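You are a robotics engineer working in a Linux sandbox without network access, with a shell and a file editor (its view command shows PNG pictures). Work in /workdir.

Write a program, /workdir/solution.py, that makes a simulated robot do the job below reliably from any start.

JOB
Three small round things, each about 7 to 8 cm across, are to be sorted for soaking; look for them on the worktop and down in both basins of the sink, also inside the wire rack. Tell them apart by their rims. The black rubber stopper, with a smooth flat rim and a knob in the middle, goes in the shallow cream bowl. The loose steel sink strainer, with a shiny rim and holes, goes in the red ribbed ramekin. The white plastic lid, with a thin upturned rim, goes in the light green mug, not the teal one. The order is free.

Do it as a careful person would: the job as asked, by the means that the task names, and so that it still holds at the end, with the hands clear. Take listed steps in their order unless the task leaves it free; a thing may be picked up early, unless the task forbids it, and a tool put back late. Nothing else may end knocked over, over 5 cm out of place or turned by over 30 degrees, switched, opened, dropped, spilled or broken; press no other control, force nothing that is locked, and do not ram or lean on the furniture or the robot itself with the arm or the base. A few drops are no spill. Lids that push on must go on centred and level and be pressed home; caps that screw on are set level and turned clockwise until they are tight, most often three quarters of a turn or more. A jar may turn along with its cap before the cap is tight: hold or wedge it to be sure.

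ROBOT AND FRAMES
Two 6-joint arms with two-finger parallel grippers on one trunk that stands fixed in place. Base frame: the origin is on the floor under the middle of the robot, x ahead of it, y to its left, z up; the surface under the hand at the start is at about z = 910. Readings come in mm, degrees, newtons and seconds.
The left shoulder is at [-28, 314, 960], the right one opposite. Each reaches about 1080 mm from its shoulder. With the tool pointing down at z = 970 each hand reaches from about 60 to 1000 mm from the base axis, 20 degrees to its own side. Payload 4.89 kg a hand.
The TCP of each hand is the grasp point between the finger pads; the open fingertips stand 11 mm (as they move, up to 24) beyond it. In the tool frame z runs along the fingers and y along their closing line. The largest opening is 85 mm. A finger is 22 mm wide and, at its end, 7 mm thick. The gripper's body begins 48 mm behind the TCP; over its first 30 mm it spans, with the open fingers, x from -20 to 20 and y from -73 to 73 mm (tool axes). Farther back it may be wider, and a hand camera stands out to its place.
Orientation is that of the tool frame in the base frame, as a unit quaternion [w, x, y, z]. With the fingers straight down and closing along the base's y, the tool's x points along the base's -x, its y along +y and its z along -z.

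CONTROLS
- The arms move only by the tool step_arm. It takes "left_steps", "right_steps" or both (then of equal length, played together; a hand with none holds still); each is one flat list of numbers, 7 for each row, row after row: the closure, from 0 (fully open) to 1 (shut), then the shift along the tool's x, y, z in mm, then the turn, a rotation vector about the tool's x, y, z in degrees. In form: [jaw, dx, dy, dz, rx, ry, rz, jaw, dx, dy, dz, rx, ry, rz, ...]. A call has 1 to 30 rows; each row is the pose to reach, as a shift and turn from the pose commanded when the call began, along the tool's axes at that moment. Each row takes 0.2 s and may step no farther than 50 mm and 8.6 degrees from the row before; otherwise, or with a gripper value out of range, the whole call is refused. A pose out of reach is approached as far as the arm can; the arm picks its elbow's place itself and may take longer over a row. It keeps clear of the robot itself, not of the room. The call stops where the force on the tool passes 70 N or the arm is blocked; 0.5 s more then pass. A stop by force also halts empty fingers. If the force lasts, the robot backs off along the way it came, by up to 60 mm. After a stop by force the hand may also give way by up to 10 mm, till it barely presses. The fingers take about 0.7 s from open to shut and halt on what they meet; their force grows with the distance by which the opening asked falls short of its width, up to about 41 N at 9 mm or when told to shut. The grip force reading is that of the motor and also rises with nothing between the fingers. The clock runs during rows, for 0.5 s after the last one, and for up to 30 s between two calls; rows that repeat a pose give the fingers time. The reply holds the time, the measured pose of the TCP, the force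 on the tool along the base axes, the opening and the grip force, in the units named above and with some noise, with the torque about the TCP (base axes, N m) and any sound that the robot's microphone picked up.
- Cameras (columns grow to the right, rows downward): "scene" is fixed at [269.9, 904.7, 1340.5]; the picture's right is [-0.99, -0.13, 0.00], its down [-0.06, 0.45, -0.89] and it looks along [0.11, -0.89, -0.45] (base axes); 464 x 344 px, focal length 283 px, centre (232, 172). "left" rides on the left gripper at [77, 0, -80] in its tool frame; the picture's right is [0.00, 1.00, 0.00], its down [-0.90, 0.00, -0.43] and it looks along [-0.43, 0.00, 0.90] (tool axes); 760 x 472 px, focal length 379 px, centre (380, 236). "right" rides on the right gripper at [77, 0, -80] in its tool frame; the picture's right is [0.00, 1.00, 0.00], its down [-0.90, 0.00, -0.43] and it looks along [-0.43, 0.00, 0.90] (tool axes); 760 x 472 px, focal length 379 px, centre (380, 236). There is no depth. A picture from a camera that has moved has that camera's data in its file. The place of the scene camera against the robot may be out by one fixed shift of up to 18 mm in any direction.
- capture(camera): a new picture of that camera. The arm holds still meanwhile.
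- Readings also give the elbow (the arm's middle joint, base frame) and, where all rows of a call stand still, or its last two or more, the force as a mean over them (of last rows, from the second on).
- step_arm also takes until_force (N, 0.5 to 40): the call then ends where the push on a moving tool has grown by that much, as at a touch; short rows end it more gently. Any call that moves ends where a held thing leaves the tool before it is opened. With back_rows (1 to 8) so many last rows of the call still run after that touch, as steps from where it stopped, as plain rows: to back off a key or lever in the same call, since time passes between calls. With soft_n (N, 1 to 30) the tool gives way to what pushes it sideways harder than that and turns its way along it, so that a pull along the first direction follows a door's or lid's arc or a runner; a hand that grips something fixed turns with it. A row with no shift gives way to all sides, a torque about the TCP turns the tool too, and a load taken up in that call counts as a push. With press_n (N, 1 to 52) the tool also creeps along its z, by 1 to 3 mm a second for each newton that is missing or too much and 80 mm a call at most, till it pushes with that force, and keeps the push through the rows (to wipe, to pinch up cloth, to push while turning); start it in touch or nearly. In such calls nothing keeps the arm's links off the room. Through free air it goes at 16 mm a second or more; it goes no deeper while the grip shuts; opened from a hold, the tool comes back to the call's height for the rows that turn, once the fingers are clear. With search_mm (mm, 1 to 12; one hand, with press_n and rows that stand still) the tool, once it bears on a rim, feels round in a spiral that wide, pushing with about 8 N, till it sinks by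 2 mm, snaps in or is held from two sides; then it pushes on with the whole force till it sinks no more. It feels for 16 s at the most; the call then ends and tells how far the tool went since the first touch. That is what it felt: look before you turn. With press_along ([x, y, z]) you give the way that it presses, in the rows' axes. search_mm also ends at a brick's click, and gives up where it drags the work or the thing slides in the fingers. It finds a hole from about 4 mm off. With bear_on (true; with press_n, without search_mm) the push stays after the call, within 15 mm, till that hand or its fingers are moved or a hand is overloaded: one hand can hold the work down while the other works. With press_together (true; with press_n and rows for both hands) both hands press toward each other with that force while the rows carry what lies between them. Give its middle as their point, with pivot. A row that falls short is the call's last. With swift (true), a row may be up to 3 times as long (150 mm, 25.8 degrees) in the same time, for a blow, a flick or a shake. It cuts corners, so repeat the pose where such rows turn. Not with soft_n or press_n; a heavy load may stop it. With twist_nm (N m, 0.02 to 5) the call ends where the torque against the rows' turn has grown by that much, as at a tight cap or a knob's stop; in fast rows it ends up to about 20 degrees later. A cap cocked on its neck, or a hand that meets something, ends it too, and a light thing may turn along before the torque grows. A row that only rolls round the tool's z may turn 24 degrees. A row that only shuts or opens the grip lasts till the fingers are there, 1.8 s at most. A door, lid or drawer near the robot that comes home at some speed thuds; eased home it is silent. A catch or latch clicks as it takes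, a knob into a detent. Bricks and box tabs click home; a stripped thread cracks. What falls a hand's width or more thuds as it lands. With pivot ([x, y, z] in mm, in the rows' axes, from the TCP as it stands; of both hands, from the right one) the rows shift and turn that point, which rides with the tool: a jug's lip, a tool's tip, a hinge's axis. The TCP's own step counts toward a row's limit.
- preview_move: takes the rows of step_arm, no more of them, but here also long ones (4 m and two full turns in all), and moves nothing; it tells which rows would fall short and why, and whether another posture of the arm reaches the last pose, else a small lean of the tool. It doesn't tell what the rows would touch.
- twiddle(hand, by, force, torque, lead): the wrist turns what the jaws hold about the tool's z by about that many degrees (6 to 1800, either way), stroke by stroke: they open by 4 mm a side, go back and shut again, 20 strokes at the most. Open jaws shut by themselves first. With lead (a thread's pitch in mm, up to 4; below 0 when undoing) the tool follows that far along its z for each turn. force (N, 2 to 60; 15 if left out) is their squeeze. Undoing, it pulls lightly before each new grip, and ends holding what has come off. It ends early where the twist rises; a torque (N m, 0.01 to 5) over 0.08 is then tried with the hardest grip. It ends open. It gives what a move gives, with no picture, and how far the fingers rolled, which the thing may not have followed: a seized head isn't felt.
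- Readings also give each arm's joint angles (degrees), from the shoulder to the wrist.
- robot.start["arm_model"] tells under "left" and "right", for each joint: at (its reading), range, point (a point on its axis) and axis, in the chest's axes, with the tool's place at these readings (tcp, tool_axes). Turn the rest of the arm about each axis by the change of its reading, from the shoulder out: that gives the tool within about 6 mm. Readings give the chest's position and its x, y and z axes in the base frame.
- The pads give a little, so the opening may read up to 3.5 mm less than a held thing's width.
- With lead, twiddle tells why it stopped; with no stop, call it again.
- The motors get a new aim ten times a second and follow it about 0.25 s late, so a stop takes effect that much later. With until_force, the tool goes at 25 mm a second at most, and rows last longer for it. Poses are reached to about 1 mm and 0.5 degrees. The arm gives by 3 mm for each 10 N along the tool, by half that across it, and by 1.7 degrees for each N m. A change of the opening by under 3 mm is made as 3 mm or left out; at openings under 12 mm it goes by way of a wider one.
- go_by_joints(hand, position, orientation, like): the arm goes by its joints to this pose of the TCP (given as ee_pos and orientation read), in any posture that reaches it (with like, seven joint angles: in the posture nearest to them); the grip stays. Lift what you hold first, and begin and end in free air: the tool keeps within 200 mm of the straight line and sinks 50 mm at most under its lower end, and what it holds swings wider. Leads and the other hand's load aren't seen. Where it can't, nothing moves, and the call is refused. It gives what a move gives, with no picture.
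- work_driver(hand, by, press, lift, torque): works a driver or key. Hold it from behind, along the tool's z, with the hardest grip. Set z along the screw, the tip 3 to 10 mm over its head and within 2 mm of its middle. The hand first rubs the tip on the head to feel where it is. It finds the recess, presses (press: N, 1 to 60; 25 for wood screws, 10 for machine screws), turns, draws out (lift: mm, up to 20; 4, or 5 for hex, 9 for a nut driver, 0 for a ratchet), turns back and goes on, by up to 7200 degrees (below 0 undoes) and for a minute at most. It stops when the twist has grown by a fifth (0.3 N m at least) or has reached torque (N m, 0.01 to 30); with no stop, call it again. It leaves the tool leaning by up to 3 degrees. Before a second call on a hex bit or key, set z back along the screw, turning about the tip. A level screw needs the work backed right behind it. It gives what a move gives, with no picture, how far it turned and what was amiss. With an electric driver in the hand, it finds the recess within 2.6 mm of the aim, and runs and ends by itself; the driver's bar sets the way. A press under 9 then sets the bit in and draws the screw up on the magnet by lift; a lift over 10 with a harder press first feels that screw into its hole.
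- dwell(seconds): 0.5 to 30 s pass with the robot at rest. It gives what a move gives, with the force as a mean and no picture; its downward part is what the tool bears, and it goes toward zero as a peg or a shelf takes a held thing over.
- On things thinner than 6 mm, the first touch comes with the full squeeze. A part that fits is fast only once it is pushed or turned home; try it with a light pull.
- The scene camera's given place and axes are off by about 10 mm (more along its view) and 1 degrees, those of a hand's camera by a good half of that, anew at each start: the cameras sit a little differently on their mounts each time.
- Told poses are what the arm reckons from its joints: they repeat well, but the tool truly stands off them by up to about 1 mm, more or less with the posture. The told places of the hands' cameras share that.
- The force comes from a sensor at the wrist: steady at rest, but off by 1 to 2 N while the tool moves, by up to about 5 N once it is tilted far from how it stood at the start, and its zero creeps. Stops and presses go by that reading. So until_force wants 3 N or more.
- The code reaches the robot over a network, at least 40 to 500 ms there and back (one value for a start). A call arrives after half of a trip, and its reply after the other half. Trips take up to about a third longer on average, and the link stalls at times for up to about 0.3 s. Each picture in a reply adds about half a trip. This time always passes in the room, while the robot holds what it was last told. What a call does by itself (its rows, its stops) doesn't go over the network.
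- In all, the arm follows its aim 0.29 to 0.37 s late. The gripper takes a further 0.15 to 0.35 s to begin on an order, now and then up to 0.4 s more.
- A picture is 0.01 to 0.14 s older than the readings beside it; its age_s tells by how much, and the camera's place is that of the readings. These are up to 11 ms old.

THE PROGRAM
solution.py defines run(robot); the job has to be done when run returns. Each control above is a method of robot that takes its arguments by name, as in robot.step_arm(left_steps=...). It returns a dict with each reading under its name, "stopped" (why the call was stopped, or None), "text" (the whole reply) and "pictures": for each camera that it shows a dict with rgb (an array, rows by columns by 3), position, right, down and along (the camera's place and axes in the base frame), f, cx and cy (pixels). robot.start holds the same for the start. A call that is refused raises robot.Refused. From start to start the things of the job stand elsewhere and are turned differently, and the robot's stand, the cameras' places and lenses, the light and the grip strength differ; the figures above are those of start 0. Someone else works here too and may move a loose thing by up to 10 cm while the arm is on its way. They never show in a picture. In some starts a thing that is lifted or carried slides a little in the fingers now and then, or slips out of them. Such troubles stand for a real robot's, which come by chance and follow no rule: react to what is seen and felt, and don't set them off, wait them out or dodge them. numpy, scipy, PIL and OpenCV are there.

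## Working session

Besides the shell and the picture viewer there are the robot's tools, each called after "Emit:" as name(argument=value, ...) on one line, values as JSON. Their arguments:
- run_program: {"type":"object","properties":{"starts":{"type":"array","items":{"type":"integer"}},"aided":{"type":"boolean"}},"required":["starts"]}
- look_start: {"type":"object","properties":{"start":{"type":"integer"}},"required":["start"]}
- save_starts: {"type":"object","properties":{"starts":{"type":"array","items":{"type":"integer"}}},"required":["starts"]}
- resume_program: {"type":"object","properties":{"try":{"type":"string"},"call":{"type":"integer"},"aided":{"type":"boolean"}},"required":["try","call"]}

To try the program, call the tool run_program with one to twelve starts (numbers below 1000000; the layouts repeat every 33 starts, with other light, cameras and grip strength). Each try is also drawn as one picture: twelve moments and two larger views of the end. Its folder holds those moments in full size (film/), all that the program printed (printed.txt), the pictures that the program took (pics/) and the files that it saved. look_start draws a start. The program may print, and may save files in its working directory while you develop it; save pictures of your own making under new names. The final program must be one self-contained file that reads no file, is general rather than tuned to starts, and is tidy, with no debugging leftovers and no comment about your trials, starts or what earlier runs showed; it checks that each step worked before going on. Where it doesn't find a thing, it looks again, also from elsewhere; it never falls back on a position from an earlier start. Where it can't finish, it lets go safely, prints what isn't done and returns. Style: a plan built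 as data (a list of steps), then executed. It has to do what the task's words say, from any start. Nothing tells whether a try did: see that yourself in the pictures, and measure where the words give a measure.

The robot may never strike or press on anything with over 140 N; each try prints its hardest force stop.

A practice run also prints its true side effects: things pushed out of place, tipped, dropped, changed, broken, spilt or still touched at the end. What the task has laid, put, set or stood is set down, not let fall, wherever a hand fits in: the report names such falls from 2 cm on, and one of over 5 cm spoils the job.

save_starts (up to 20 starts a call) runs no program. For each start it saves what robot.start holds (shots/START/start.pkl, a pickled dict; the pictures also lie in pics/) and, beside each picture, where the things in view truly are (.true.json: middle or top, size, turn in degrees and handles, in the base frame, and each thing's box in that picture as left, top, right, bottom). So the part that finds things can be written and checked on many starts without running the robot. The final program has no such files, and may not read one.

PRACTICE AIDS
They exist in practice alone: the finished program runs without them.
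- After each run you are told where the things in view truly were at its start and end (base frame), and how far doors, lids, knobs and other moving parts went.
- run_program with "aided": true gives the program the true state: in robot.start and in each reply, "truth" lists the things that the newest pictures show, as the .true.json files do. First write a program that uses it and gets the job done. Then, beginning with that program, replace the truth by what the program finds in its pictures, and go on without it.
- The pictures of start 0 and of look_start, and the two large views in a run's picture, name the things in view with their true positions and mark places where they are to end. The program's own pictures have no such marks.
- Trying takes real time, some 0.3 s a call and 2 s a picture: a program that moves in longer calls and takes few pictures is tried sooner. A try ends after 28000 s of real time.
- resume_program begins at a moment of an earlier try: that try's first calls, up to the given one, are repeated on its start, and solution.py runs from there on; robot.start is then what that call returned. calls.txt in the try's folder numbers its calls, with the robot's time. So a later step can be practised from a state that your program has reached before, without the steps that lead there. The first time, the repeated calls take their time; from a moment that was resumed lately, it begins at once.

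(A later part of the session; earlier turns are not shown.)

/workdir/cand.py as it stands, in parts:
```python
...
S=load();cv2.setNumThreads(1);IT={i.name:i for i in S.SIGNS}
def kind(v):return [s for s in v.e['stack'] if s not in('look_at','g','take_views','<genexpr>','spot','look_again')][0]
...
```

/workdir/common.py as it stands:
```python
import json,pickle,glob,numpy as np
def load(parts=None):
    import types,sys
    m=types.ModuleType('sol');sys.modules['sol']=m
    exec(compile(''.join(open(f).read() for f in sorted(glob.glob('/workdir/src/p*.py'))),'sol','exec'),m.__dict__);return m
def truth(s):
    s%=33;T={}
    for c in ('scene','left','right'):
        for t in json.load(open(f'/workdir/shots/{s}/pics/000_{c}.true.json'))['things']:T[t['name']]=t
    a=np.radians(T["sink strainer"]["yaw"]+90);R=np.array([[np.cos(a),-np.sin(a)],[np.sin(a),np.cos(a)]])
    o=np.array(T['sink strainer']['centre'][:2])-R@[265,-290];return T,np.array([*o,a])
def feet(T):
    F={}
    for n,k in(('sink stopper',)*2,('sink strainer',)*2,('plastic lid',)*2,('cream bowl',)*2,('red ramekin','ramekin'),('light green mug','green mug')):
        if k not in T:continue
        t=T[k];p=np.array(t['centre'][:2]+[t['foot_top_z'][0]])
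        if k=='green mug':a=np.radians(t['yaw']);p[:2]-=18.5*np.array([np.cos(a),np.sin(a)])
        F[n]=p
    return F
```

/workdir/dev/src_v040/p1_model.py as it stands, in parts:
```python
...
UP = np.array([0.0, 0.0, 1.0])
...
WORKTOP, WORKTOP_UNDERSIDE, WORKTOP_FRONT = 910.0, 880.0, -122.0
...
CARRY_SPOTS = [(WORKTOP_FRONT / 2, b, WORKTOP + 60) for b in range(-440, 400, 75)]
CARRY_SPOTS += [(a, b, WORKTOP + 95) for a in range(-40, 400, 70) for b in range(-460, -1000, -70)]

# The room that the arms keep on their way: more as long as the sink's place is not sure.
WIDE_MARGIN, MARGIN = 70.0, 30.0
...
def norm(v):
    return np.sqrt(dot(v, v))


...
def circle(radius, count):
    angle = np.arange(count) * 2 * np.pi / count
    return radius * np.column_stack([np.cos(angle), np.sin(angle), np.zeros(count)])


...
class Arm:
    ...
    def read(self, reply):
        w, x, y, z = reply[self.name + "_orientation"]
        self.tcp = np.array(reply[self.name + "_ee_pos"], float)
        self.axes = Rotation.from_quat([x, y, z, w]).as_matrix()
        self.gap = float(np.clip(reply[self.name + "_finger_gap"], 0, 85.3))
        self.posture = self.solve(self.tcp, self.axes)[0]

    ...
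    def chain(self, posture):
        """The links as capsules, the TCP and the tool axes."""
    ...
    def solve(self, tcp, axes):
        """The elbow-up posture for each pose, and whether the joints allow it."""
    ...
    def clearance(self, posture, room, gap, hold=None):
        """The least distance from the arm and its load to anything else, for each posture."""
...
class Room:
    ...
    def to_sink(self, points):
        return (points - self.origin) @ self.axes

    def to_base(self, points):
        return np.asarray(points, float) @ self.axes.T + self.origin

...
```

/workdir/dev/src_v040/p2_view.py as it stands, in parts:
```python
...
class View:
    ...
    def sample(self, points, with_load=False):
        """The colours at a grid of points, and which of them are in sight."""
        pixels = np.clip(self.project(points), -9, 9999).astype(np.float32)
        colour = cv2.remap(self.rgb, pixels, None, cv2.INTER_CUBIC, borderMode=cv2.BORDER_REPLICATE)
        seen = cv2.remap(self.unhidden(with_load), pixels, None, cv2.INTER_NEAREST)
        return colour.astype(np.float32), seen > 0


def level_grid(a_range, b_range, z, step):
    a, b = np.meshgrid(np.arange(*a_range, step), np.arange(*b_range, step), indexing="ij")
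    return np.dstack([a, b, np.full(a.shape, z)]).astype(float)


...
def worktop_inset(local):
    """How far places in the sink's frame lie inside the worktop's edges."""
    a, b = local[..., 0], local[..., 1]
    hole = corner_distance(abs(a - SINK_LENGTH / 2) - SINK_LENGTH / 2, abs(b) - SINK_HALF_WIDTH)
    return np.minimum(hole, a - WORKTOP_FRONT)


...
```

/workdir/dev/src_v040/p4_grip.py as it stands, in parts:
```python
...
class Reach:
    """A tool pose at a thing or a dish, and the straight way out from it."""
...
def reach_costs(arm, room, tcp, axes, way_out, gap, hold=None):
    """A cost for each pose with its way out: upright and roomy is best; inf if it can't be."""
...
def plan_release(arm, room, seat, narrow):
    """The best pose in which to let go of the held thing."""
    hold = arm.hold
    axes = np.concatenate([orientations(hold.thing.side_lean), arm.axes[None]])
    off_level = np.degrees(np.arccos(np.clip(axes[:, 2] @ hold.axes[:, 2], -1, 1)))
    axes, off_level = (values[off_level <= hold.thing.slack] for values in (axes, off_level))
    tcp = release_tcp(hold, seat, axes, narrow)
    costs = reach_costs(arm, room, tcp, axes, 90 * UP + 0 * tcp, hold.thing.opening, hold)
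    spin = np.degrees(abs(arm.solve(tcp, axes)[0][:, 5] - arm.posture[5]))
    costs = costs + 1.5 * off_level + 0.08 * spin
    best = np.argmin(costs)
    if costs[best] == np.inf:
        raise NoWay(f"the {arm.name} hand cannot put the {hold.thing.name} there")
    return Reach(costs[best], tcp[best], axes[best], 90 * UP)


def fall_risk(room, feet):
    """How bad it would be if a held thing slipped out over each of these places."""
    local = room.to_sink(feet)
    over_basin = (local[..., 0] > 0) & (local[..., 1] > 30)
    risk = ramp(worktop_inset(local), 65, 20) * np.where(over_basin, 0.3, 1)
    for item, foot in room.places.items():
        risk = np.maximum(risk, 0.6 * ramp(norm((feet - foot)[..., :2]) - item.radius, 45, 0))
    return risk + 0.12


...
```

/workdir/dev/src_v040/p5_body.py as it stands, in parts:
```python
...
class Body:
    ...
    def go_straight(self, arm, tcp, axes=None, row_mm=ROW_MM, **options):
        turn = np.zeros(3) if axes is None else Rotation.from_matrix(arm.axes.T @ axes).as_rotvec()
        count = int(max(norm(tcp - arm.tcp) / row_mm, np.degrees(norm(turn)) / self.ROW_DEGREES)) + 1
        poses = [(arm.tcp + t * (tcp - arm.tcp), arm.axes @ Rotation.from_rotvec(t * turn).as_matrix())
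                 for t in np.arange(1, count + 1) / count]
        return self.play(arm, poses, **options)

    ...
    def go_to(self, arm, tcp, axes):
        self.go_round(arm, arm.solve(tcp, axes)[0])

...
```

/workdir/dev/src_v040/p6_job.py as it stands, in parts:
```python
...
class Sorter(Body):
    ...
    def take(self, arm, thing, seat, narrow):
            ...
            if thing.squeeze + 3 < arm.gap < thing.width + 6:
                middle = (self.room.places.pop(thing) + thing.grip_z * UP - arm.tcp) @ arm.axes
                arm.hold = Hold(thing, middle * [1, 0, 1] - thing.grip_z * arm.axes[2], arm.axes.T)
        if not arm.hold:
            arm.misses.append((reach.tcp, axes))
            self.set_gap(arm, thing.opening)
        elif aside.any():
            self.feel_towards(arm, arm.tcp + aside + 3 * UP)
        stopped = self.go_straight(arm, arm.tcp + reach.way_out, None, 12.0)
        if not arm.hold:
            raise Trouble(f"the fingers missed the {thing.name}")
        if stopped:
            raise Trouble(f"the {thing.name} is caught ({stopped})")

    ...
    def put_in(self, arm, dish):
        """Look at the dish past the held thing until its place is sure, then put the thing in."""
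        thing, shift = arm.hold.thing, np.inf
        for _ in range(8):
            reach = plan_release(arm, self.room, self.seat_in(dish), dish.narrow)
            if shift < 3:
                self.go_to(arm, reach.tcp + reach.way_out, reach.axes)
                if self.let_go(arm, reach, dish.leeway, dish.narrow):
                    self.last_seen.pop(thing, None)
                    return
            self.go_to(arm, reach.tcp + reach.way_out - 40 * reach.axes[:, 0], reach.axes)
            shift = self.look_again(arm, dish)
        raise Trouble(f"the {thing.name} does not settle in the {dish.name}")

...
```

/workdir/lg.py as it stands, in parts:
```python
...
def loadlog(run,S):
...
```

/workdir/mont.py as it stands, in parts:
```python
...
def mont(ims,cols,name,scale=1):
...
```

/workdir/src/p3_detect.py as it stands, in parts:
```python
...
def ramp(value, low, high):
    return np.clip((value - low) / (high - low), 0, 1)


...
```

```bash
cd /workdir && cat src/p2*.py | sed -n 1,110p; cat build.sh; cat dev/*.py 2>/dev/null | head -150; ls *.py
```

```text
# ---------------------------------------------------------------- pictures

class View:
    """A picture with its camera; a hand's picture knows what the hand itself hides."""

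    def __init__(self, picture, arm=None):
        self.rgb, self.arm = picture["rgb"], arm
        self.focal = picture["f"]
        self.centre = np.array([picture["cx"], picture["cy"]]) - 0.5
        self.told_place = np.array(picture["position"], float)
        told = np.column_stack([picture["right"], picture["down"], picture["along"]])
        self.told_axes = Rotation.from_matrix(told).as_matrix()
        if arm:
            self.tcp, self.tool, self.gap, self.hold = arm.tcp, arm.axes, arm.gap, arm.hold

    def camera(self, mount=None):
        if mount is None:
            mount = self.arm.mount if self.arm else np.zeros(6)
        twist = Rotation.from_rotvec(mount[3:], degrees=True).as_matrix()
        return self.told_place + self.told_axes @ mount[:3], self.told_axes @ twist

    def project(self, points):
        place, axes = self.camera()
        rel = (points - place) @ axes
        return self.centre + self.focal * rel[..., :2] / np.maximum(rel[..., 2:], 1)

    def on_plane(self, pixels, z, mount=None):
        place, axes = self.camera(mount)
        rays = np.column_stack([(pixels - self.centre) / self.focal, np.ones(len(pixels))]) @ axes.T
        return place + rays * (z - place[2]) / rays[:, 2:]

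    def unhidden(self, with_load=False):
        """The pixels that show neither the fingers nor what they hold."""
        mask = np.ones(self.rgb.shape[:2], np.uint8)
        if not self.arm:
            return mask
        pad = 1.5 if self.arm.mount.any() else 10
        tip, half = finger_reach(self.gap), self.gap / 2
        sections = [(11, half, half + 8, tip), (11, half, half + 15, tip - 7),
                    (12, half, half + 16, tip - 36), (15, half - 1, half + 35, tip - 46),
                    (19, max(half - 22, 0), 76, -60)]
        solids = [np.array([(sx * (x + pad), side * y, z + pad) for x, y0, y1, z in pair
                            for sx in (-1, 1) for y in (y0 - pad, y1 + pad)])
                  for pair in zip(sections, sections[1:]) for side in (-1, 1)]
        if self.hold and not with_load:
            rim = circle(self.hold.thing.radius + 4, 24)
            body = np.vstack([rim - 4 * UP, rim + self.hold.thing.height * UP])
            solids.append(self.hold.foot + body @ self.hold.axes.T)
        for solid in solids:
            pixels = np.clip(self.project(self.tcp + solid @ self.tool.T), -3000, 3000)
            cv2.fillConvexPoly(mask, cv2.convexHull(pixels.astype(np.int32)), 0)
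        return mask

    def sample(self, points, with_load=False):
        """The colours at a grid of points, and which of them are in sight."""
        pixels = np.clip(self.project(points), -9, 9999).astype(np.float32)
        colour = cv2.remap(self.rgb, pixels, None, cv2.INTER_CUBIC, borderMode=cv2.BORDER_REPLICATE)
        seen = cv2.remap(self.unhidden(with_load), pixels, None, cv2.INTER_NEAREST)
        return colour.astype(np.float32), seen > 0


def level_grid(a_range, b_range, z, step):
    a, b = np.meshgrid(np.arange(*a_range, step), np.arange(*b_range, step), indexing="ij")
    return np.dstack([a, b, np.full(a.shape, z)]).astype(float)


def blur(image, sigma):
    return cv2.GaussianBlur(image, (0, 0), sigma)


def slide(image, kernel):
    return cv2.filter2D(image.astype(np.float32), -1, kernel.astype(np.float32),
                        borderType=cv2.BORDER_CONSTANT)


def peak(score):
    """The row and column of a map's highest point, to a fraction of a cell."""
    i, j = np.unravel_index(np.argmax(score), score.shape)
    padded = np.pad(score, 1, mode="edge")
    lines = padded[i:i + 3, j + 1], padded[i + 1, j:j + 3]
    return np.array([i, j]) + [0.5 * (a - c) / min(a - 2 * b + c, -1e-9) for a, b, c in lines]


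def worktop_inset(local):
    """How far places in the sink's frame lie inside the worktop's edges."""
    a, b = local[..., 0], local[..., 1]
    hole = corner_distance(abs(a - SINK_LENGTH / 2) - SINK_LENGTH / 2, abs(b) - SINK_HALF_WIDTH)
    return np.minimum(hole, a - WORKTOP_FRONT)


def spot_sink(views):
    """The sink's rough pose: where a dark opening of its size lies in a bright worktop."""
    step = 10
    grid = level_grid((-600, 1800), (-1300, 1900), WORKTOP, step)
    evidence = np.zeros(grid.shape[:2], np.float32)
    for view in views:
        colour, seen = view.sample(grid)
        seen &= norm(grid - view.told_place) < 1400
        level = np.log(colour.min(-1) + 10)
        evidence += seen * np.clip(3 * (level - np.percentile(level[seen], 90) + 0.5), -1, 1)
    offsets = level_grid((-700, 701), (-700, 701), 0, step)
    middle, best = np.array([SINK_LENGTH / 2, 0, 0]), (-np.inf, None)
    for yaw in np.radians(np.arange(-75, 76, 2.5)):
        local = offsets @ turn_z(yaw) + middle
        a, b = local[..., 0], abs(local[..., 1])
        around = (a > WORKTOP_FRONT) & (a < SINK_LENGTH) & (b < SINK_HALF_WIDTH + 120)
        score = slide(evidence, around * np.where(worktop_inset(local) > 0, 1.0, -0.6))
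        if score.max() > best[0]:
            origin = grid[0, 0] + np.append(peak(score) * step, 0) - turn_z(yaw) @ middle
            best = score.max(), (origin[0], origin[1], yaw)
#!/bin/bash
cd /workdir; cat src/p*.py > solution.py
case $1 in dev) cat dev/wrap.py >> solution.py; echo "USE_TRUTH = False; DROPS = ${2:-None}" >> solution.py;; esac
python3 -m py_compile solution.py
import pickle, numpy as np
from scipy.spatial.transform import Rotation as Ro
DOWN=np.diag([-1.,1,-1])
def rot(ax,deg):
    v=np.zeros(3);v['xyz'.index(ax)]=np.radians(deg);return Ro.from_rotvec(v).as_matrix()
def ori(yaw=0,pitch=0,roll=0):
    # pitch>0: fingers point forward
    return rot('z',yaw)@rot('y',-pitch)@rot('x',roll)@DOWN
class X:
    def __init__(s,robot):
        s.r=robot;s.s=dict(robot.start);s.jaw={'left':0.,'right':0.};s.log=[]
    def pose(s,h):
        q=s.s[h+'_orientation'];return np.array(s.s[h+'_ee_pos'],float),Ro.from_quat(list(q[1:])+[q[0]]).as_matrix()
    def upd(s,r):
        s.s.update(r);s.last=r
        if r.get('stopped'):print('STOP',r['stopped'])
        return r
    def go(s,h,p,R=None,jaw=None,step=40,**k):
        p=np.array(p,float)
        if jaw is not None:s.jaw[h]=jaw
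        while True:
            p0,R0=s.pose(h)
            if R is None:R=R0
            d=R0.T@(p-p0);w=np.degrees(Ro.from_matrix(R0.T@R).as_rotvec())
            n=int(max(1,np.ceil(np.linalg.norm(d)/step),np.ceil(np.linalg.norm(w)/8)))
            rows=[]
            for i in range(1,min(n,28)+1):rows+=[s.jaw[h],*(d*i/n),*(w*i/n)]
            rows+=rows[-7:]*2
            r=s.upd(s.r.step_arm(**{h+'_steps':[float(x) for x in rows]},**k))
            if n<=28 or r.get('stopped'):return r
    def snap(s,c,tag=''):
        r=s.upd(s.r.capture(camera=c))
        e={k:v for k,v in s.s.items() if k not in('pictures','arm_model')};e['pic']=r['pictures'][c];e['cam']=c;e['tag']=tag
        s.log.append(e);return e
    def truth(s):
        return {t['name']:t for t in s.r.start['truth']} if isinstance(s.r.start['truth'],list) else s.r.start['truth']
    def save(s):
        pickle.dump(s.log,open('log.pkl','wb'))


PLAN[:] = [s for s in PLAN if not (s[0]=="sort" and s[1]["thing"] is not LID) and s[0]!="review"]
_put_in, _left, _rng = Sorter.put_in, [2], np.random.default_rng()


def _beside(self, arm, dish):
    if not _left[0]:
        return _put_in(self, arm, dish)
    _left[0] -= 1
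    yaw = np.radians(_T["green mug"]["yaw"])
    for _ in range(60):
        a = yaw + _rng.uniform(0.8, 2 * np.pi - 0.8)
        spot = _foot(MUG) * [1, 1, 0] + [0, 0, WORKTOP + 4] + _rng.uniform(77, 84) * np.array([np.cos(a), np.sin(a), 0])
        if worktop_inset(self.room.to_sink(spot)) < 40 or any(norm((spot - p)[:2]) < i.radius + 36 for i, p in self.room.places.items() if i is not MUG):
            continue
        self.room.handle_way = np.array([np.cos(yaw), np.sin(yaw), 0])
        for up in (0, 25, 60):
            try:
                reach = plan_release(arm, self.room, spot + up * UP, False)
                self.go_to(arm, reach.tcp + reach.way_out, reach.axes)
            except NoWay:
                continue
            self.go_straight(arm, reach.tcp, None, 10)
            arm.hold = None
            self.set_gap(arm, 72)
            self.go_straight(arm, reach.tcp + reach.way_out, None, 15)
            self.room.handle_way = None
            print("BESIDE", round(np.degrees(a - yaw)), up)
            raise Lost(LID, spot, "dropped")
    return _put_in(self, arm, dish)


Sorter.put_in = _beside
def run(robot):
    x=X(robot)
    try:
        print(str(robot.start.get('truth'))[:600])
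        r=x.go('left',[450,0,1150],ori(0,0));print(r['text']);print(list(r['pictures']))
        r=x.snap('left');print(x.last['text'])
        for p,o in [([520,-20,1080],ori(0,-15)),([620,-20,1050],ori(0,-25)),([620,60,1050],ori(0,-25)),([600,40,1050],ori(50,-15)),([600,-40,1050],ori(-50,-15)),
                    ([600,-30,980],ori(-90,-10)),([600,-20,980],ori(0,-10)),([640,20,930],ori(0,-10)),([640,20,930],ori(0,0)),([560,60,930],ori(0,0)),([640,30,880],ori(-45,0)),([640,30,880],ori(-90,0)),([640,30,950],ori(-90,0)),([480,100,1050],ori(0,0)),([480,300,1050],ori(0,-10)),([480,450,1050],ori(0,-10)),([480,450,1100],ori(30,10)),([480,380,900],ori(0,0)),([500,370,780],ori(0,0)),([500,370,1000],ori(0,0)),([380,300,1200],ori(0,0)),([380,300,1250],ori(0,45)),([380,100,1250],ori(0,45)),([380,200,1250],ori(0,0))]:
            x.go('left',p,o);x.snap('left')
        for p,o in [([450,-450,1150],ori(0,-10)),([400,-438,1020],ori(0,-20)),([383,-438,960],ori(0,0)),([350,-438,960],ori(0,30)),([383,-438,1020],ori(0,0)),([352,-557,1020],ori(0,0)),([400,-557,1020],ori(0,-25)),([600,-557,1100],ori(0,0)),([680,-609,1070],ori(0,-25)),([600,-609,1060],ori(0,10)),([700,-295,1080],ori(0,-25)),([560,-295,1020],ori(0,25)),([500,-450,1250],ori(0,40)),([400,-300,1250],ori(0,0)),([400,-150,1250],ori(80,50))]:
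            x.go('right',p,o);x.snap('right')
        x.snap('scene')
    finally:
        x.save()
def run(robot):
    x=X(robot)
    def st(h,t):print(t,x.s[h+'_ee_pos'],'gap',x.s[h+'_finger_gap'],'F',x.s[h+'_wrist_force'],x.s[h+'_finger_force'],x.last.get('stopped'))
    def jaw(h,j):
        x.jaw[h]=j;x.upd(robot.step_arm(**{h+'_steps':[j,0,0,0,0,0,0]*4}));st(h,'jaw %.2f'%j)
    def tr(n):
        x.upd(robot.capture(camera='scene'));print([t for t in x.last['truth'] if n in t['name']])
    try:
        # gripper portraits
        x.go('right',[450,-230,1150],ori(90,55))
        for yaw in(0,90):
            x.go('left',[450,20,1130],ori(yaw,0))
            for j in(0,.7,1):
                jaw('left',j);x.snap('right')
        x.go('left',[450,20,1130],ori(-90,0));x.snap('right')
        x.go('left',[450,100,1150],ori(0,0))
        x.go('right',[383,-438,1000],ori(0,0),1)
        for p in([440,-438],[383,-438],[383,-412]):
            x.go('right',p+[950]);x.go('right',p+[925],until_force=4,step=2);st('right','touch');x.go('right',p+[950])
        x.go('right',[383,-438,980],ori(90,0),0.05);x.go('right',[383,-438,931]);jaw('right',.45);x.snap('right')
        x.go('right',[383,-438,1060]);x.snap('right');x.go('right',[641,-609,1060]);x.go('right',[641,-609,1030]);x.go('right',[641,-609,960],until_force=4,step=5);st('right','mug');x.snap('right')
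        jaw('right',.2);x.go('right',[641,-609,1080]);x.snap('right');tr('lid')
        x.go('right',[450,-600,1150],ori(0,0))
        # strainer
        x.go('left',[637,-27,1000],ori(-90,0),.78)
        R=rot('y',6)@ori(-90,0)
        for d in(160,100,50):
            x.go('left',np.array([637,-27,692])-R[:,2]*d,R,until_force=6,step=10);st('left','down');x.snap('left')
        x.go('left',np.array([637,-27,680]),R,until_force=4,step=4);st('left','down');x.snap('left')
        p,_=x.pose('left');x.go('left',p+[0,0,3]);jaw('left',1);x.snap('left')
        x.go('left',p-R[:,2]*150,step=15);st('left','up');x.snap('left');tr('strainer')
        x.go('left',[560,0,1050],ori(-30,0));x.snap('left')
        x.go('left',[450,-100,1080],ori(0,0));x.go('right',[450,-290,1130],ori(90,60));x.snap('right');x.go('right',[450,-290,1080],ori(90,65));x.snap('right')
        x.go('right',[450,-600,1150],ori(0,0))
        x.go('left',[450,-220,980],ori(0,0));x.go('left',[450,-220,900],until_force=4,step=5);st('left','set');jaw('left',.7);x.go('left',[450,-220,1000]);x.snap('left');tr('strainer')
        x.go('left',[450,100,1150],ori(0,0))
        x.go('right',[450,-220,1010],ori(0,0),.75);x.snap('right');x.go('right',[450,-220,970]);x.snap('right');x.go('right',[450,-220,920],until_force=4,step=4);st('right','bottom')
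        p,_=x.pose('right');x.go('right',p+[0,0,4]);jaw('right',1);x.go('right',p+[0,0,100]);x.snap('right')
        x.go('right',[352,-557,1030]);x.snap('right');x.go('right',[352,-557,930],until_force=4,step=4);st('right','ramekin');x.snap('right');jaw('right',.78);x.go('right',[352,-557,1030]);x.snap('right');tr('strainer')
    finally:
        x.save()
"""Sort the sink stopper, the sink strainer and the plastic lid into their dishes.

Lengths are in mm. Poses are in the robot's base frame. The kitchen is described in the
sink's frame: the origin is the middle of the sink's front edge, the first axis runs to the
back, the second to the left. Every loose thing of the job is found in the pictures.
"""
import contextlib
import copy
import itertools
from dataclasses import dataclass

import cv2
import numpy as np
from scipy import ndimage, optimize
from scipy.spatial.transform import Rotation

UP = np.array([0.0, 0.0, 1.0])

# ---------------------------------------------------------------- the kitchen and its things

WORKTOP, WORKTOP_UNDERSIDE, WORKTOP_FRONT = 910.0, 880.0, -122.0
SINK_LENGTH, SINK_HALF_WIDTH, BASIN_FLOOR, DIVIDER_TOP = 460.0, 390.0, 638.0, 772.0
RACK_MIDDLE, RACK_HALF, RACK_FLOOR, RACK_TOP = (224.0, -189.0), (189.0, 158.0), 655.0, 755.0
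ba.py
ba2.py
cand.py
common.py
crops.py
d1.py
d2.py
d3.py
d4.py
ends.py
endv.py
ev.py
fake.py
feat.py
fv.py
g1.py
g2.py
g3.py
g4.py
g5.py
g6.py
g7.py
g8.py
g9.py
geo.py
hd.py
hd2.py
hd3.py
ins.py
ins2.py
ins3.py
ins4.py
lg.py
lidf.py
lidg.py
lidp.py
lidq.py
lidr.py
lids.py
lidv.py
light.py
lm.py
m10.py
m2.py
m3.py
m4.py
m5.py
m6.py
m7.py
m8.py
m9.py
mont.py
mv.py
pr.py
prof.py
pv.py
replay.py
rm.py
rm2.py
rp.py
rz.py
sk.py
sk2.py
solution.py
stf.py
stg.py
t1.py
t2.py
t3.py
t5.py
t6.py
t7.py
tab.py
tab2.py
up.py
ur.py
weak.py
wh.py
```

```bash
cd /workdir && cat dev/wrap.py fake.py; cat > topmap.py <<'E'
from cand import *
ims=[]
for r in sys.argv[1:]:
    V,room,A,D=loadlog(r,S)
    g=S.level_grid((-130,620),(-1250,-350),910,1.5);acc=[]
    for v in V:
        if kind(v) not in('calibrate','look_for','search'):continue
        c,seen=v.sample(room.to_base(g));c[~seen]=np.nan;acc.append(c)
    im=np.nan_to_num(np.nanmedian(acc,0)).clip(0,255).astype(np.uint8)
    im=np.ascontiguousarray(im)
    for a,b,z in S.CARRY_SPOTS:cv2.circle(im,(int((b+1250)/1.5),int((a+130)/1.5)),3,(255,0,255),-1)
    for a,b,rad in S.KEEP_OUT:cv2.circle(im,(int((a[1]+1250)/1.5),int((a[0]+130)/1.5)),int(rad/1.5),(255,0,0),1)
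    ims.append(lab(im,r))
mont(ims,3,'v/a.png',0.95)
E
python3 topmap.py 039_start6020 039_start6024 039_start6054 039_start6062 039_start6084 039_start6085 039_start6092 039_start6118 039_start6121 2>&1 | grep -v Warn | tail -3
```

```text
# ================================================================ practice wrapper
import pickle as _pickle, time as _time
_run = run
_NAMES = {"upturned sink stopper": "sink stopper", "sink stopper": "sink stopper", "sink strainer": "sink strainer", "plastic lid": "plastic lid", "cream bowl": "cream bowl", "red ramekin": "ramekin", "light green mug": "green mug"}
_T, _LOG, _S, _V = {}, [], {}, {}
import builtins as _b


def print(*a):
    with open("trace.txt", "a") as f:
        _b.print(*a, file=f)
    t = str(a[0])
    if t[0] not in " [" and " is in the " not in t and "dropped" not in t:
        _b.print(t[:110])


def _foot(item):
    t = _T.get(_NAMES[item.name])
    if t is None:
        return None
    p = np.array(list(t["centre"][:2]) + [t["foot_top_z"][0]], float)
    if item is MUG:
        a = np.radians(t["yaw"]); p[:2] -= 18.5 * np.array([np.cos(a), np.sin(a)])
    return p


class _Robot:
    def __init__(s, r):
        s.r, s.start, s.Refused, s.n, s.last = r, r.start, r.Refused, 0, r.start
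        for t in r.start.get("truth") or []:
            _T[t["name"]] = t

    def __getattr__(s, name):
        def call(**k):
            r = getattr(s.r, name)(**k); s.n += 1; s.last = {**s.last, **r}
            for t in r.get("truth") or []:
                _T[t["name"]] = t
            if r.get("stopped") and "as much as was asked" not in r["stopped"]:
                print("   call", s.n, "STOPPED", r["stopped"], r["left_finger_gap"], r["right_finger_gap"])
            return r
        return call


def run(robot):
    global detect, inside_contrast
    np.set_printoptions(precision=1, suppress=True, linewidth=200)
    rb = _Robot(robot)
    look = Body.look

    def logged(self, arm):
        import inspect
        v = look(self, arm); _S["b"] = self
        st = [f for f in inspect.stack(0)[1:7]]
        _LOG.append(dict(pic=rb.last["pictures"][arm.name], hand=arm.name, tcp=arm.tcp, axes=arm.axes, gap=arm.gap, call=rb.n,
                         hold=arm.hold and (arm.hold.thing.name, arm.hold.foot, arm.hold.axes), truth=rb.last.get("truth"),
                         stack=[f.function for f in st], places={i.name: p for i, p in self.room.places.items()}))
        v.index = len(_LOG) - 1
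        if arm.hold and rb.last.get("truth"):
            t = _T[_NAMES[arm.hold.thing.name]]; h = arm.hold
            mid = arm.tcp + arm.axes @ (h.foot + h.axes[:, 2] * h.thing.height / 2)
            print("      in hand off", (np.array(t["centre"]) - mid) @ arm.axes, "tilt", t.get("tilt"), "model", round(float(np.degrees(np.arccos(min(1, arm.axes[2] @ h.axes[:, 2])))), 1))
        return v
    Body.look = logged
    real = detect

    def det(item, view, room, near=None, within=0):
        if USE_TRUTH:
            p = _foot(item)
            if p is None:
                return 0, None
            p[2] = room.zone_floor(p)
            return 1, p
        sc, p = real(item, view, room, near, within)
        if near is not None or sc >= SIGNS[item].least:
            t = _foot(item)
            print(f"      pic {view.index} {item.name} {sc:.2f}", p, "" if t is None or p is None else f"err {p - t} at {room.to_sink(t).round()} tilt {_T[_NAMES[item.name]].get('tilt')}")
        return sc, p
    detect = det
    inside = inside_contrast

    def ins(thing, dish, view, room):
        t = _foot(thing) is not None and _foot(dish) is not None and norm((_foot(thing) - _foot(dish))[:2]) < dish.radius - 10
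        r = inside(thing, dish, view, room)
        print("      inside", thing.name, round(float(r), 2), "truth", t)
        if _T:
            _V[thing.name] = (bool(t), round(float(r), 1), _T.get(_NAMES[thing.name], {}).get("tilt"))
        return r
    inside_contrast = ins
    for name in ("calibrate", "place_sink", "survey", "map_room", "search", "look_for", "choose_leg", "take", "let_go", "put_in", "put_down", "lies_in", "feel_towards", "set_gap", "clear_hands"):
        def wrap(name=name, f=getattr(Sorter, name)):
            def g(self, *a, **k):
                t, r = _time.process_time(), "raised"
                try:
                    r = f(self, *a, **k)
                    return r
                finally:
                    arm = a[0] if a and isinstance(a[0], Arm) else None
                    x = ""
                    if arm: x = f"{arm.name} tcp {arm.tcp} lean {lean_of(arm.axes):.0f} gap {arm.gap} F {rb.last[arm.name + '_wrist_force']}"
                    if name == "feel_towards": x += f" aim {a[1]}"
                    if name == "calibrate": x = self.arms[k["hand"]].mount
                    if name == "place_sink": x = self.room.sink * [1, 1, 57.3]
                    if name == "choose_leg" and r != "raised": r = (r[0].name, r[1])
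                    print(f"[{rb.n} t{rb.last['time']:.0f} cpu{_time.process_time() - t:.0f}] {name}", [i.name for i in a if isinstance(i, (Thing, Dish))], x, "" if r is None else f"-> {r}")
            return g
        setattr(Sorter, name, wrap())
    if DROPS:
        global ATTEMPTS
        ATTEMPTS = 16
        play, left, rng = Body.play, dict(zip((LID, STOPPER, STRAINER), DROPS)), np.random.default_rng()

        def dropping(self, arm, poses, **o):
            k = rng.geometric(1 / 22) - 1
            if not (arm.hold and not o and left.get(arm.hold.thing) and k < len(poses)):
                return play(self, arm, poses, **o)
            h, self.CALL_ROWS = arm.hold, 20
            left[h.thing] -= 1
            if k > 12:
                play(self, arm, poses[:k - 8]); poses, k = poses[k - 8:], 8
            part, rows = (poses + poses[-1:] * 6)[:k + 6], []
            for n, (tcp, axes) in enumerate(part):
                rows += [arm.closure if n < k else max(0, 1 - (h.thing.width + 12) / 85), *((tcp - arm.tcp) @ arm.axes), *Rotation.from_matrix(arm.axes.T @ axes).as_rotvec(degrees=True)]
            arm.read(self.robot.step_arm(**{arm.name + "_steps": list(map(float, rows))}))
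            del self.CALL_ROWS
            arm.hold, arm.closure = None, rows[-7]
            print("  DROP", h.thing.name, self.room.to_sink(part[k + 2][0] + part[k + 2][1] @ h.foot).round())
            raise Lost(h.thing, arm.tcp + arm.axes @ h.foot, "dropped")
        Body.play = dropping
    try:
        _run(rb)
    finally:
        _b.print(list(_V.values()))
        b = _S.get("b") or Body(robot)
        for e in _LOG:
            e["pic"] = dict(e["pic"], rgb=cv2.imencode(".png", e["pic"]["rgb"])[1])
        _pickle.dump(dict(log=_LOG, mount={h: a.mount for h, a in b.arms.items()}, sink=b.room.sink, rack=None if b.room.rack_load is None else b.room.rack_load.astype(np.float16),
                          start={k: v for k, v in robot.start.items() if k != "pictures"}), open("log.pkl", "wb"))
# kinematic stand-in for planner tests
from common import *
import sys,time
from scipy.spatial.transform import Rotation as Ro
S=load()
class Fake:
    class Refused(Exception):pass
    def __init__(s,st):
        s.start=pickle.load(open(f'shots/{st}/start.pkl','rb'));s.s=dict(s.start);T,s.k=truth(st);s.F=feet(T);s.held={};s.t=0;s.calls=0;s.pics=0
    def pose(s,h):
        q=s.s[h+'_orientation'];return np.array(s.s[h+'_ee_pos'],float),Ro.from_quat(list(q[1:])+[q[0]]).as_matrix()
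    def step_arm(s,left_steps=None,right_steps=None,until_force=None):
        h='left' if left_steps else 'right';r=np.array(left_steps or right_steps).reshape(-1,7);assert len(r)<=30
        d=np.diff(np.vstack([np.zeros(7),r]),axis=0);assert S.norm(d[:,1:4]).max()<50 and S.norm(d[:,4:]).max()<8.6,d
        p,R=s.pose(h);p=p+R@r[-1,1:4];R=R@Ro.from_rotvec(r[-1,4:],degrees=True).as_matrix();q=Ro.from_matrix(R).as_quat()
        s.s[h+'_ee_pos']=p;s.s[h+'_orientation']=[q[3],*q[:3]];g=85*(1-r[-1,0]);s.t+=len(r)*.2+.8;s.calls+=1
        if h in s.held:
            t,f=s.held[h];s.F[t.name]=p+R@f
            if g>t.width:
                del s.held[h]
                if s.F[t.name][2]<910:s.F[t.name][2]=910
        else:
            for t in(S.LID,S.STOPPER,S.STRAINER):
                if S.norm(p-s.F[t.name]-[0,0,20])<35 and g<t.width:s.held[h]=t,R.T@(s.F[t.name]-p)
        s.s[h+'_finger_gap']=s.held[h][0].width if h in s.held else g;s.s['stopped']=None
        if until_force==3.5:s.s['stopped']='touch';s.s[h+'_ee_pos']=p+[0,0,14];s.F[s.held[h][0].name]+=[0,0,14]
        return s.s
    def capture(s,camera):
        s.pics+=1;return s.s
def go(st):
    f=Fake(st)
    S.fit_mount=lambda *a:True;S.fit_sink=lambda *a:f.k;S.carve_rack=lambda *a:np.load('rack.npy')
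    def det(item,view,room,near=None,within=0):
        p=f.F[item.name].copy();p[2]=room.zone_floor(p);return 1,p
    S.detect=det;S.inside_contrast=lambda t,d,*a:2*(S.norm((f.F[t.name]-f.F[d.name])[:2])<15);S.worktop_colour=lambda *a:1
    def bare(p,v):
        l=(p-[*f.k[:2],0])@S.turn_z(f.k[2]);return S.norm(l[:2]-[278,-1113])>160 and l[1]<400
    S.is_bare=bare
    o=[]
    lg=S.Sorter.let_go;tk=S.Sorter.take
    def let_go(self,arm,reach,*a):o.append(f"put[{reach.cost:.0f} lean {S.lean_of(reach.axes):.0f}]");return lg(self,arm,reach,*a)
    def take(self,arm,thing,*a):
        tk(self,arm,thing,*a);o.append(f"| {thing.name.split()[1]} {arm.name[0]} lean {S.lean_of(arm.axes):.0f}")
    S.Sorter.let_go=let_go;S.Sorter.take=take
    t=time.time();S.print=lambda *a:(print('   !'+str(a[0]),flush=True) if ' is in ' not in str(a[0]) else 0)
    S.run(f);S.Sorter.let_go=lg;S.Sorter.take=tk
    print(st,f'cpu {time.time()-t:.0f} sim {f.t:.0f} calls {f.calls} pics {f.pics}',*o,flush=True)
pr=S.plan_route;R=[]
def plan_route(arm,goal,room):
    r=pr(arm,goal,room)
    if arm.hold:
        P=np.vstack([np.linspace(a,b,20) for a,b in zip([arm.posture]+r,r)]);_,t,ax=arm.chain(P);R.append((CUR,arm.hold.thing.name,room.to_sink(t+ax@arm.hold.foot),[(room.to_sink(p),i.radius) for i,p in room.places.items()]))
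    return r
S.plan_route=plan_route
for st in sys.argv[1:]:
    CUR=int(st);go(CUR)
pickle.dump(R,open(f'routes{sys.argv[1]}.pkl','wb'))
  im=np.nan_to_num(np.nanmedian(acc,0)).clip(0,255).astype(np.uint8)
```

View /workdir/v/a.png

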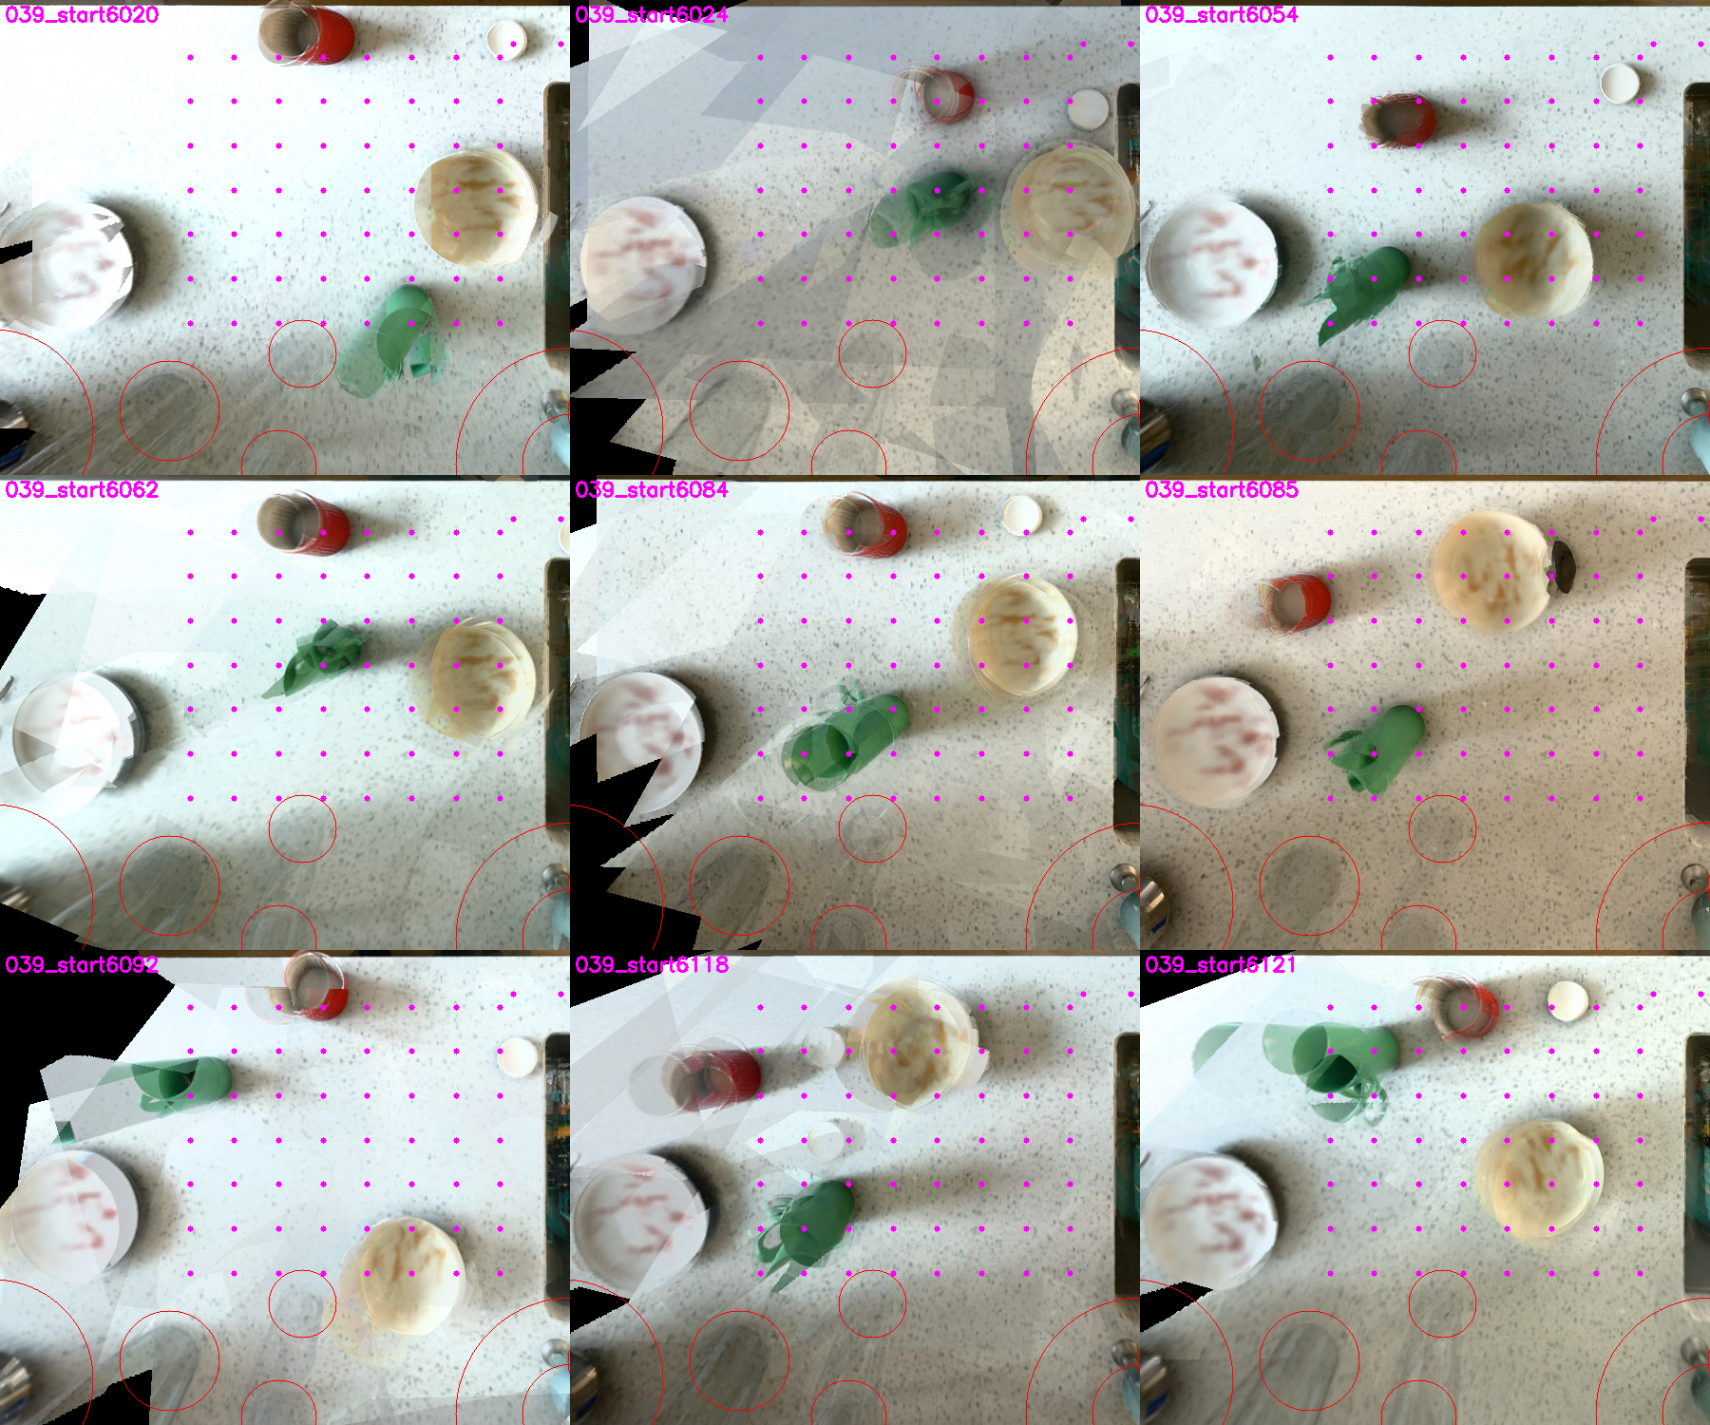

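```bash
cd /workdir && python3 - <<'E'
def sub(p,a,b):
    s=open(p).read();assert s.count(a)==1,(p,a,s.count(a));open(p,'w').write(s.replace(a,b))
p1,p4,p6='src/p1_model.py','src/p4_grip.py','src/p6_job.py'
sub(p1,"from scipy import ndimage, optimize\n","from scipy import ndimage, optimize\nfrom scipy.sparse import csgraph\n")
sub(p1,"CARRY_SPOTS += [(a, b, WORKTOP + 95) for a in range(-40, 400, 70) for b in range(-460, -1000, -70)]\n",
"CARRY_SPOTS += [(a, b, WORKTOP + height) for a in range(-40, 400, 70) for b in range(-460, -1000, -70)\n                for height in (55, 90, 135)]\n")
sub(p4,'''    costs = reach_costs(arm, room, tcp, axes, 90 * UP + 0 * tcp, hold.thing.opening, hold)
''','''    way_out = (55 if narrow else 90) * UP
    costs = reach_costs(arm, room, tcp, axes, way_out + 0 * tcp, hold.thing.opening, hold)
''')
sub(p4,"return Reach(costs[best], tcp[best], axes[best], 90 * UP)","return Reach(costs[best], tcp[best], axes[best], way_out)")
s=open(p4).read()
i,j=s.index("def fall_risk"),s.index("def plan_route")
s=s[:i]+'''def least_lift(arm, room, way_out):
    """As little of the way out as brings a load from the worktop into free air."""
    lifts = np.linspace(0.4, 1, 4)[:, None] * way_out
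    postures = arm.solve(arm.tcp + lifts, np.array([arm.axes] * len(lifts)))[0]
    free = arm.clearance(postures, room, arm.gap, arm.hold) > room.margin
    return lifts[np.argmax(free)] if free.any() and arm.tcp[2] > WORKTOP else way_out


def carry_risk(room, feet):
    """How bad these places are for a held thing: high up, near an edge, over a dish or against one."""
    local = room.to_sink(feet)
    inset, over_basin = worktop_inset(local), (local[..., 0] > 0) & (local[..., 1] > 30)
    risk, in_the_way = ramp(inset, 65, 20) * np.where(over_basin, 0.3, 1), False
    for item, foot in room.places.items():
        out = norm((feet - foot)[..., :2]) - item.radius
        risk = np.maximum(risk, 0.6 * ramp(out, 45, 0))
        if isinstance(item, Dish):
            in_the_way |= (out < item.handle + 72) & (feet[..., 2] < WORKTOP + item.height + MARGIN)
    height = np.maximum((feet[..., 2] - WORKTOP) / 90, np.where(inset > 0, 0.4, 1))
    return (risk + 0.25) * height + 3 * in_the_way


def carry_vias(arm, goal, room):
    """Postures on the way to the goal that keep a held thing low over bare worktop where they can."""
    _, tcp, axes = arm.chain(np.array([arm.posture, goal]))
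    start, end = tcp + axes @ arm.hold.foot

    def within_reach(feet):
        share = norm(feet - start) / (norm(feet - start) + norm(feet - end) + 1e-6)
        between = arm.posture + share[:, None] * (goal - arm.posture)
        axes = arm.chain(between)[2]
        postures, usable = arm.solve(feet - axes @ arm.hold.foot, axes)
        usable &= abs(postures - between)[:, 5] < np.pi / 2
        usable &= arm.clearance(postures, room, arm.gap, arm.hold) > room.margin
        return feet[usable], postures[usable]

    stops = np.vstack([start, end, within_reach(room.to_base(CARRY_SPOTS))[0]])
    legs = np.linspace(stops[:, None] + 0 * stops, stops + 0 * stops[:, None], 24)
    costs = carry_risk(room, legs).mean(0) * norm(legs[-1] - legs[0]) + 12
    following, way = csgraph.dijkstra(costs, indices=1, return_predecessors=True)[1], [0]
    while way[-1] != 1:
        way.append(following[way[-1]])
    way = stops[way]
    feet = [np.linspace(a, b, int(norm(b - a) / 160) + 1, endpoint=False) for a, b in zip(way, way[1:])]
    feet = np.vstack(feet)[1:]
    feet = feet[feet[:, 2] > WORKTOP]
    return within_reach(feet)[1] if len(feet) else []


'''+s[j:]
open(p4,'w').write(s)
sub(p6,"        stopped = self.go_straight(arm, arm.tcp + reach.way_out, None, 12.0)\n",
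"        lift = least_lift(arm, room, reach.way_out) if arm.hold else reach.way_out\n        stopped = self.go_straight(arm, arm.tcp + lift, None, 12.0)\n")
sub(p6,"            self.go_to(arm, reach.tcp + reach.way_out - 40 * reach.axes[:, 0], reach.axes)\n",
"            aside = (0 if dish.narrow else -40) * reach.axes[:, 0]\n            self.go_to(arm, reach.tcp + reach.way_out + aside, reach.axes)\n")
E
./build.sh; cat rp.py; ls shots | head -50 | tr '\n' ' '
```

```text
import pickle,glob,numpy as np,cv2
R=sum([pickle.load(open(f,'rb')) for f in glob.glob('routes*.pkl')],[])
sc=.17;px=lambda p:(int((450-p[1])*sc),int((520-p[0])*sc));T=[]
for st in sorted({r[0] for r in R}):
    im=np.full((120,270,3),235,np.uint8);cv2.rectangle(im,px((460,390)),px((0,-390)),(150,150,150),-1);cv2.line(im,px((0,0)),px((460,0)),(90,90,90));cv2.line(im,px((-122,450)),px((-122,-1200)),(0,0,0))
    rs=[r for r in R if r[0]==st]
    for p,rad in rs[0][3]:cv2.circle(im,px(p),int(rad*sc),(0,0,0))
    for r in rs:cv2.polylines(im,[np.array([px(p) for p in r[2]])],False,{'p':(0,150,0),'sink sto':(200,0,0),'sink str':(0,0,220)}[r[1][:8] if r[1][0]=='s' else 'p'],1,cv2.LINE_AA)
    cv2.putText(im,str(st),(2,12),0,.45,(200,0,200));T.append(im)
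T+=[T[0]*0]*(-len(T)%6);cv2.imwrite('v/a.png',np.vstack([np.hstack(T[i:i+6]) for i in range(0,len(T),6)]))
0 1 10 1003 11 12 13 14 15 16 17 18 19 2 20 21 22 23 24 25 26 27 28 29 3 30 31 32 33 34 35 36 37 38 39 4 5 6 6000 6001 6002 6003 6004 6005 6006 6007 6008 6009 6010 6011 
```

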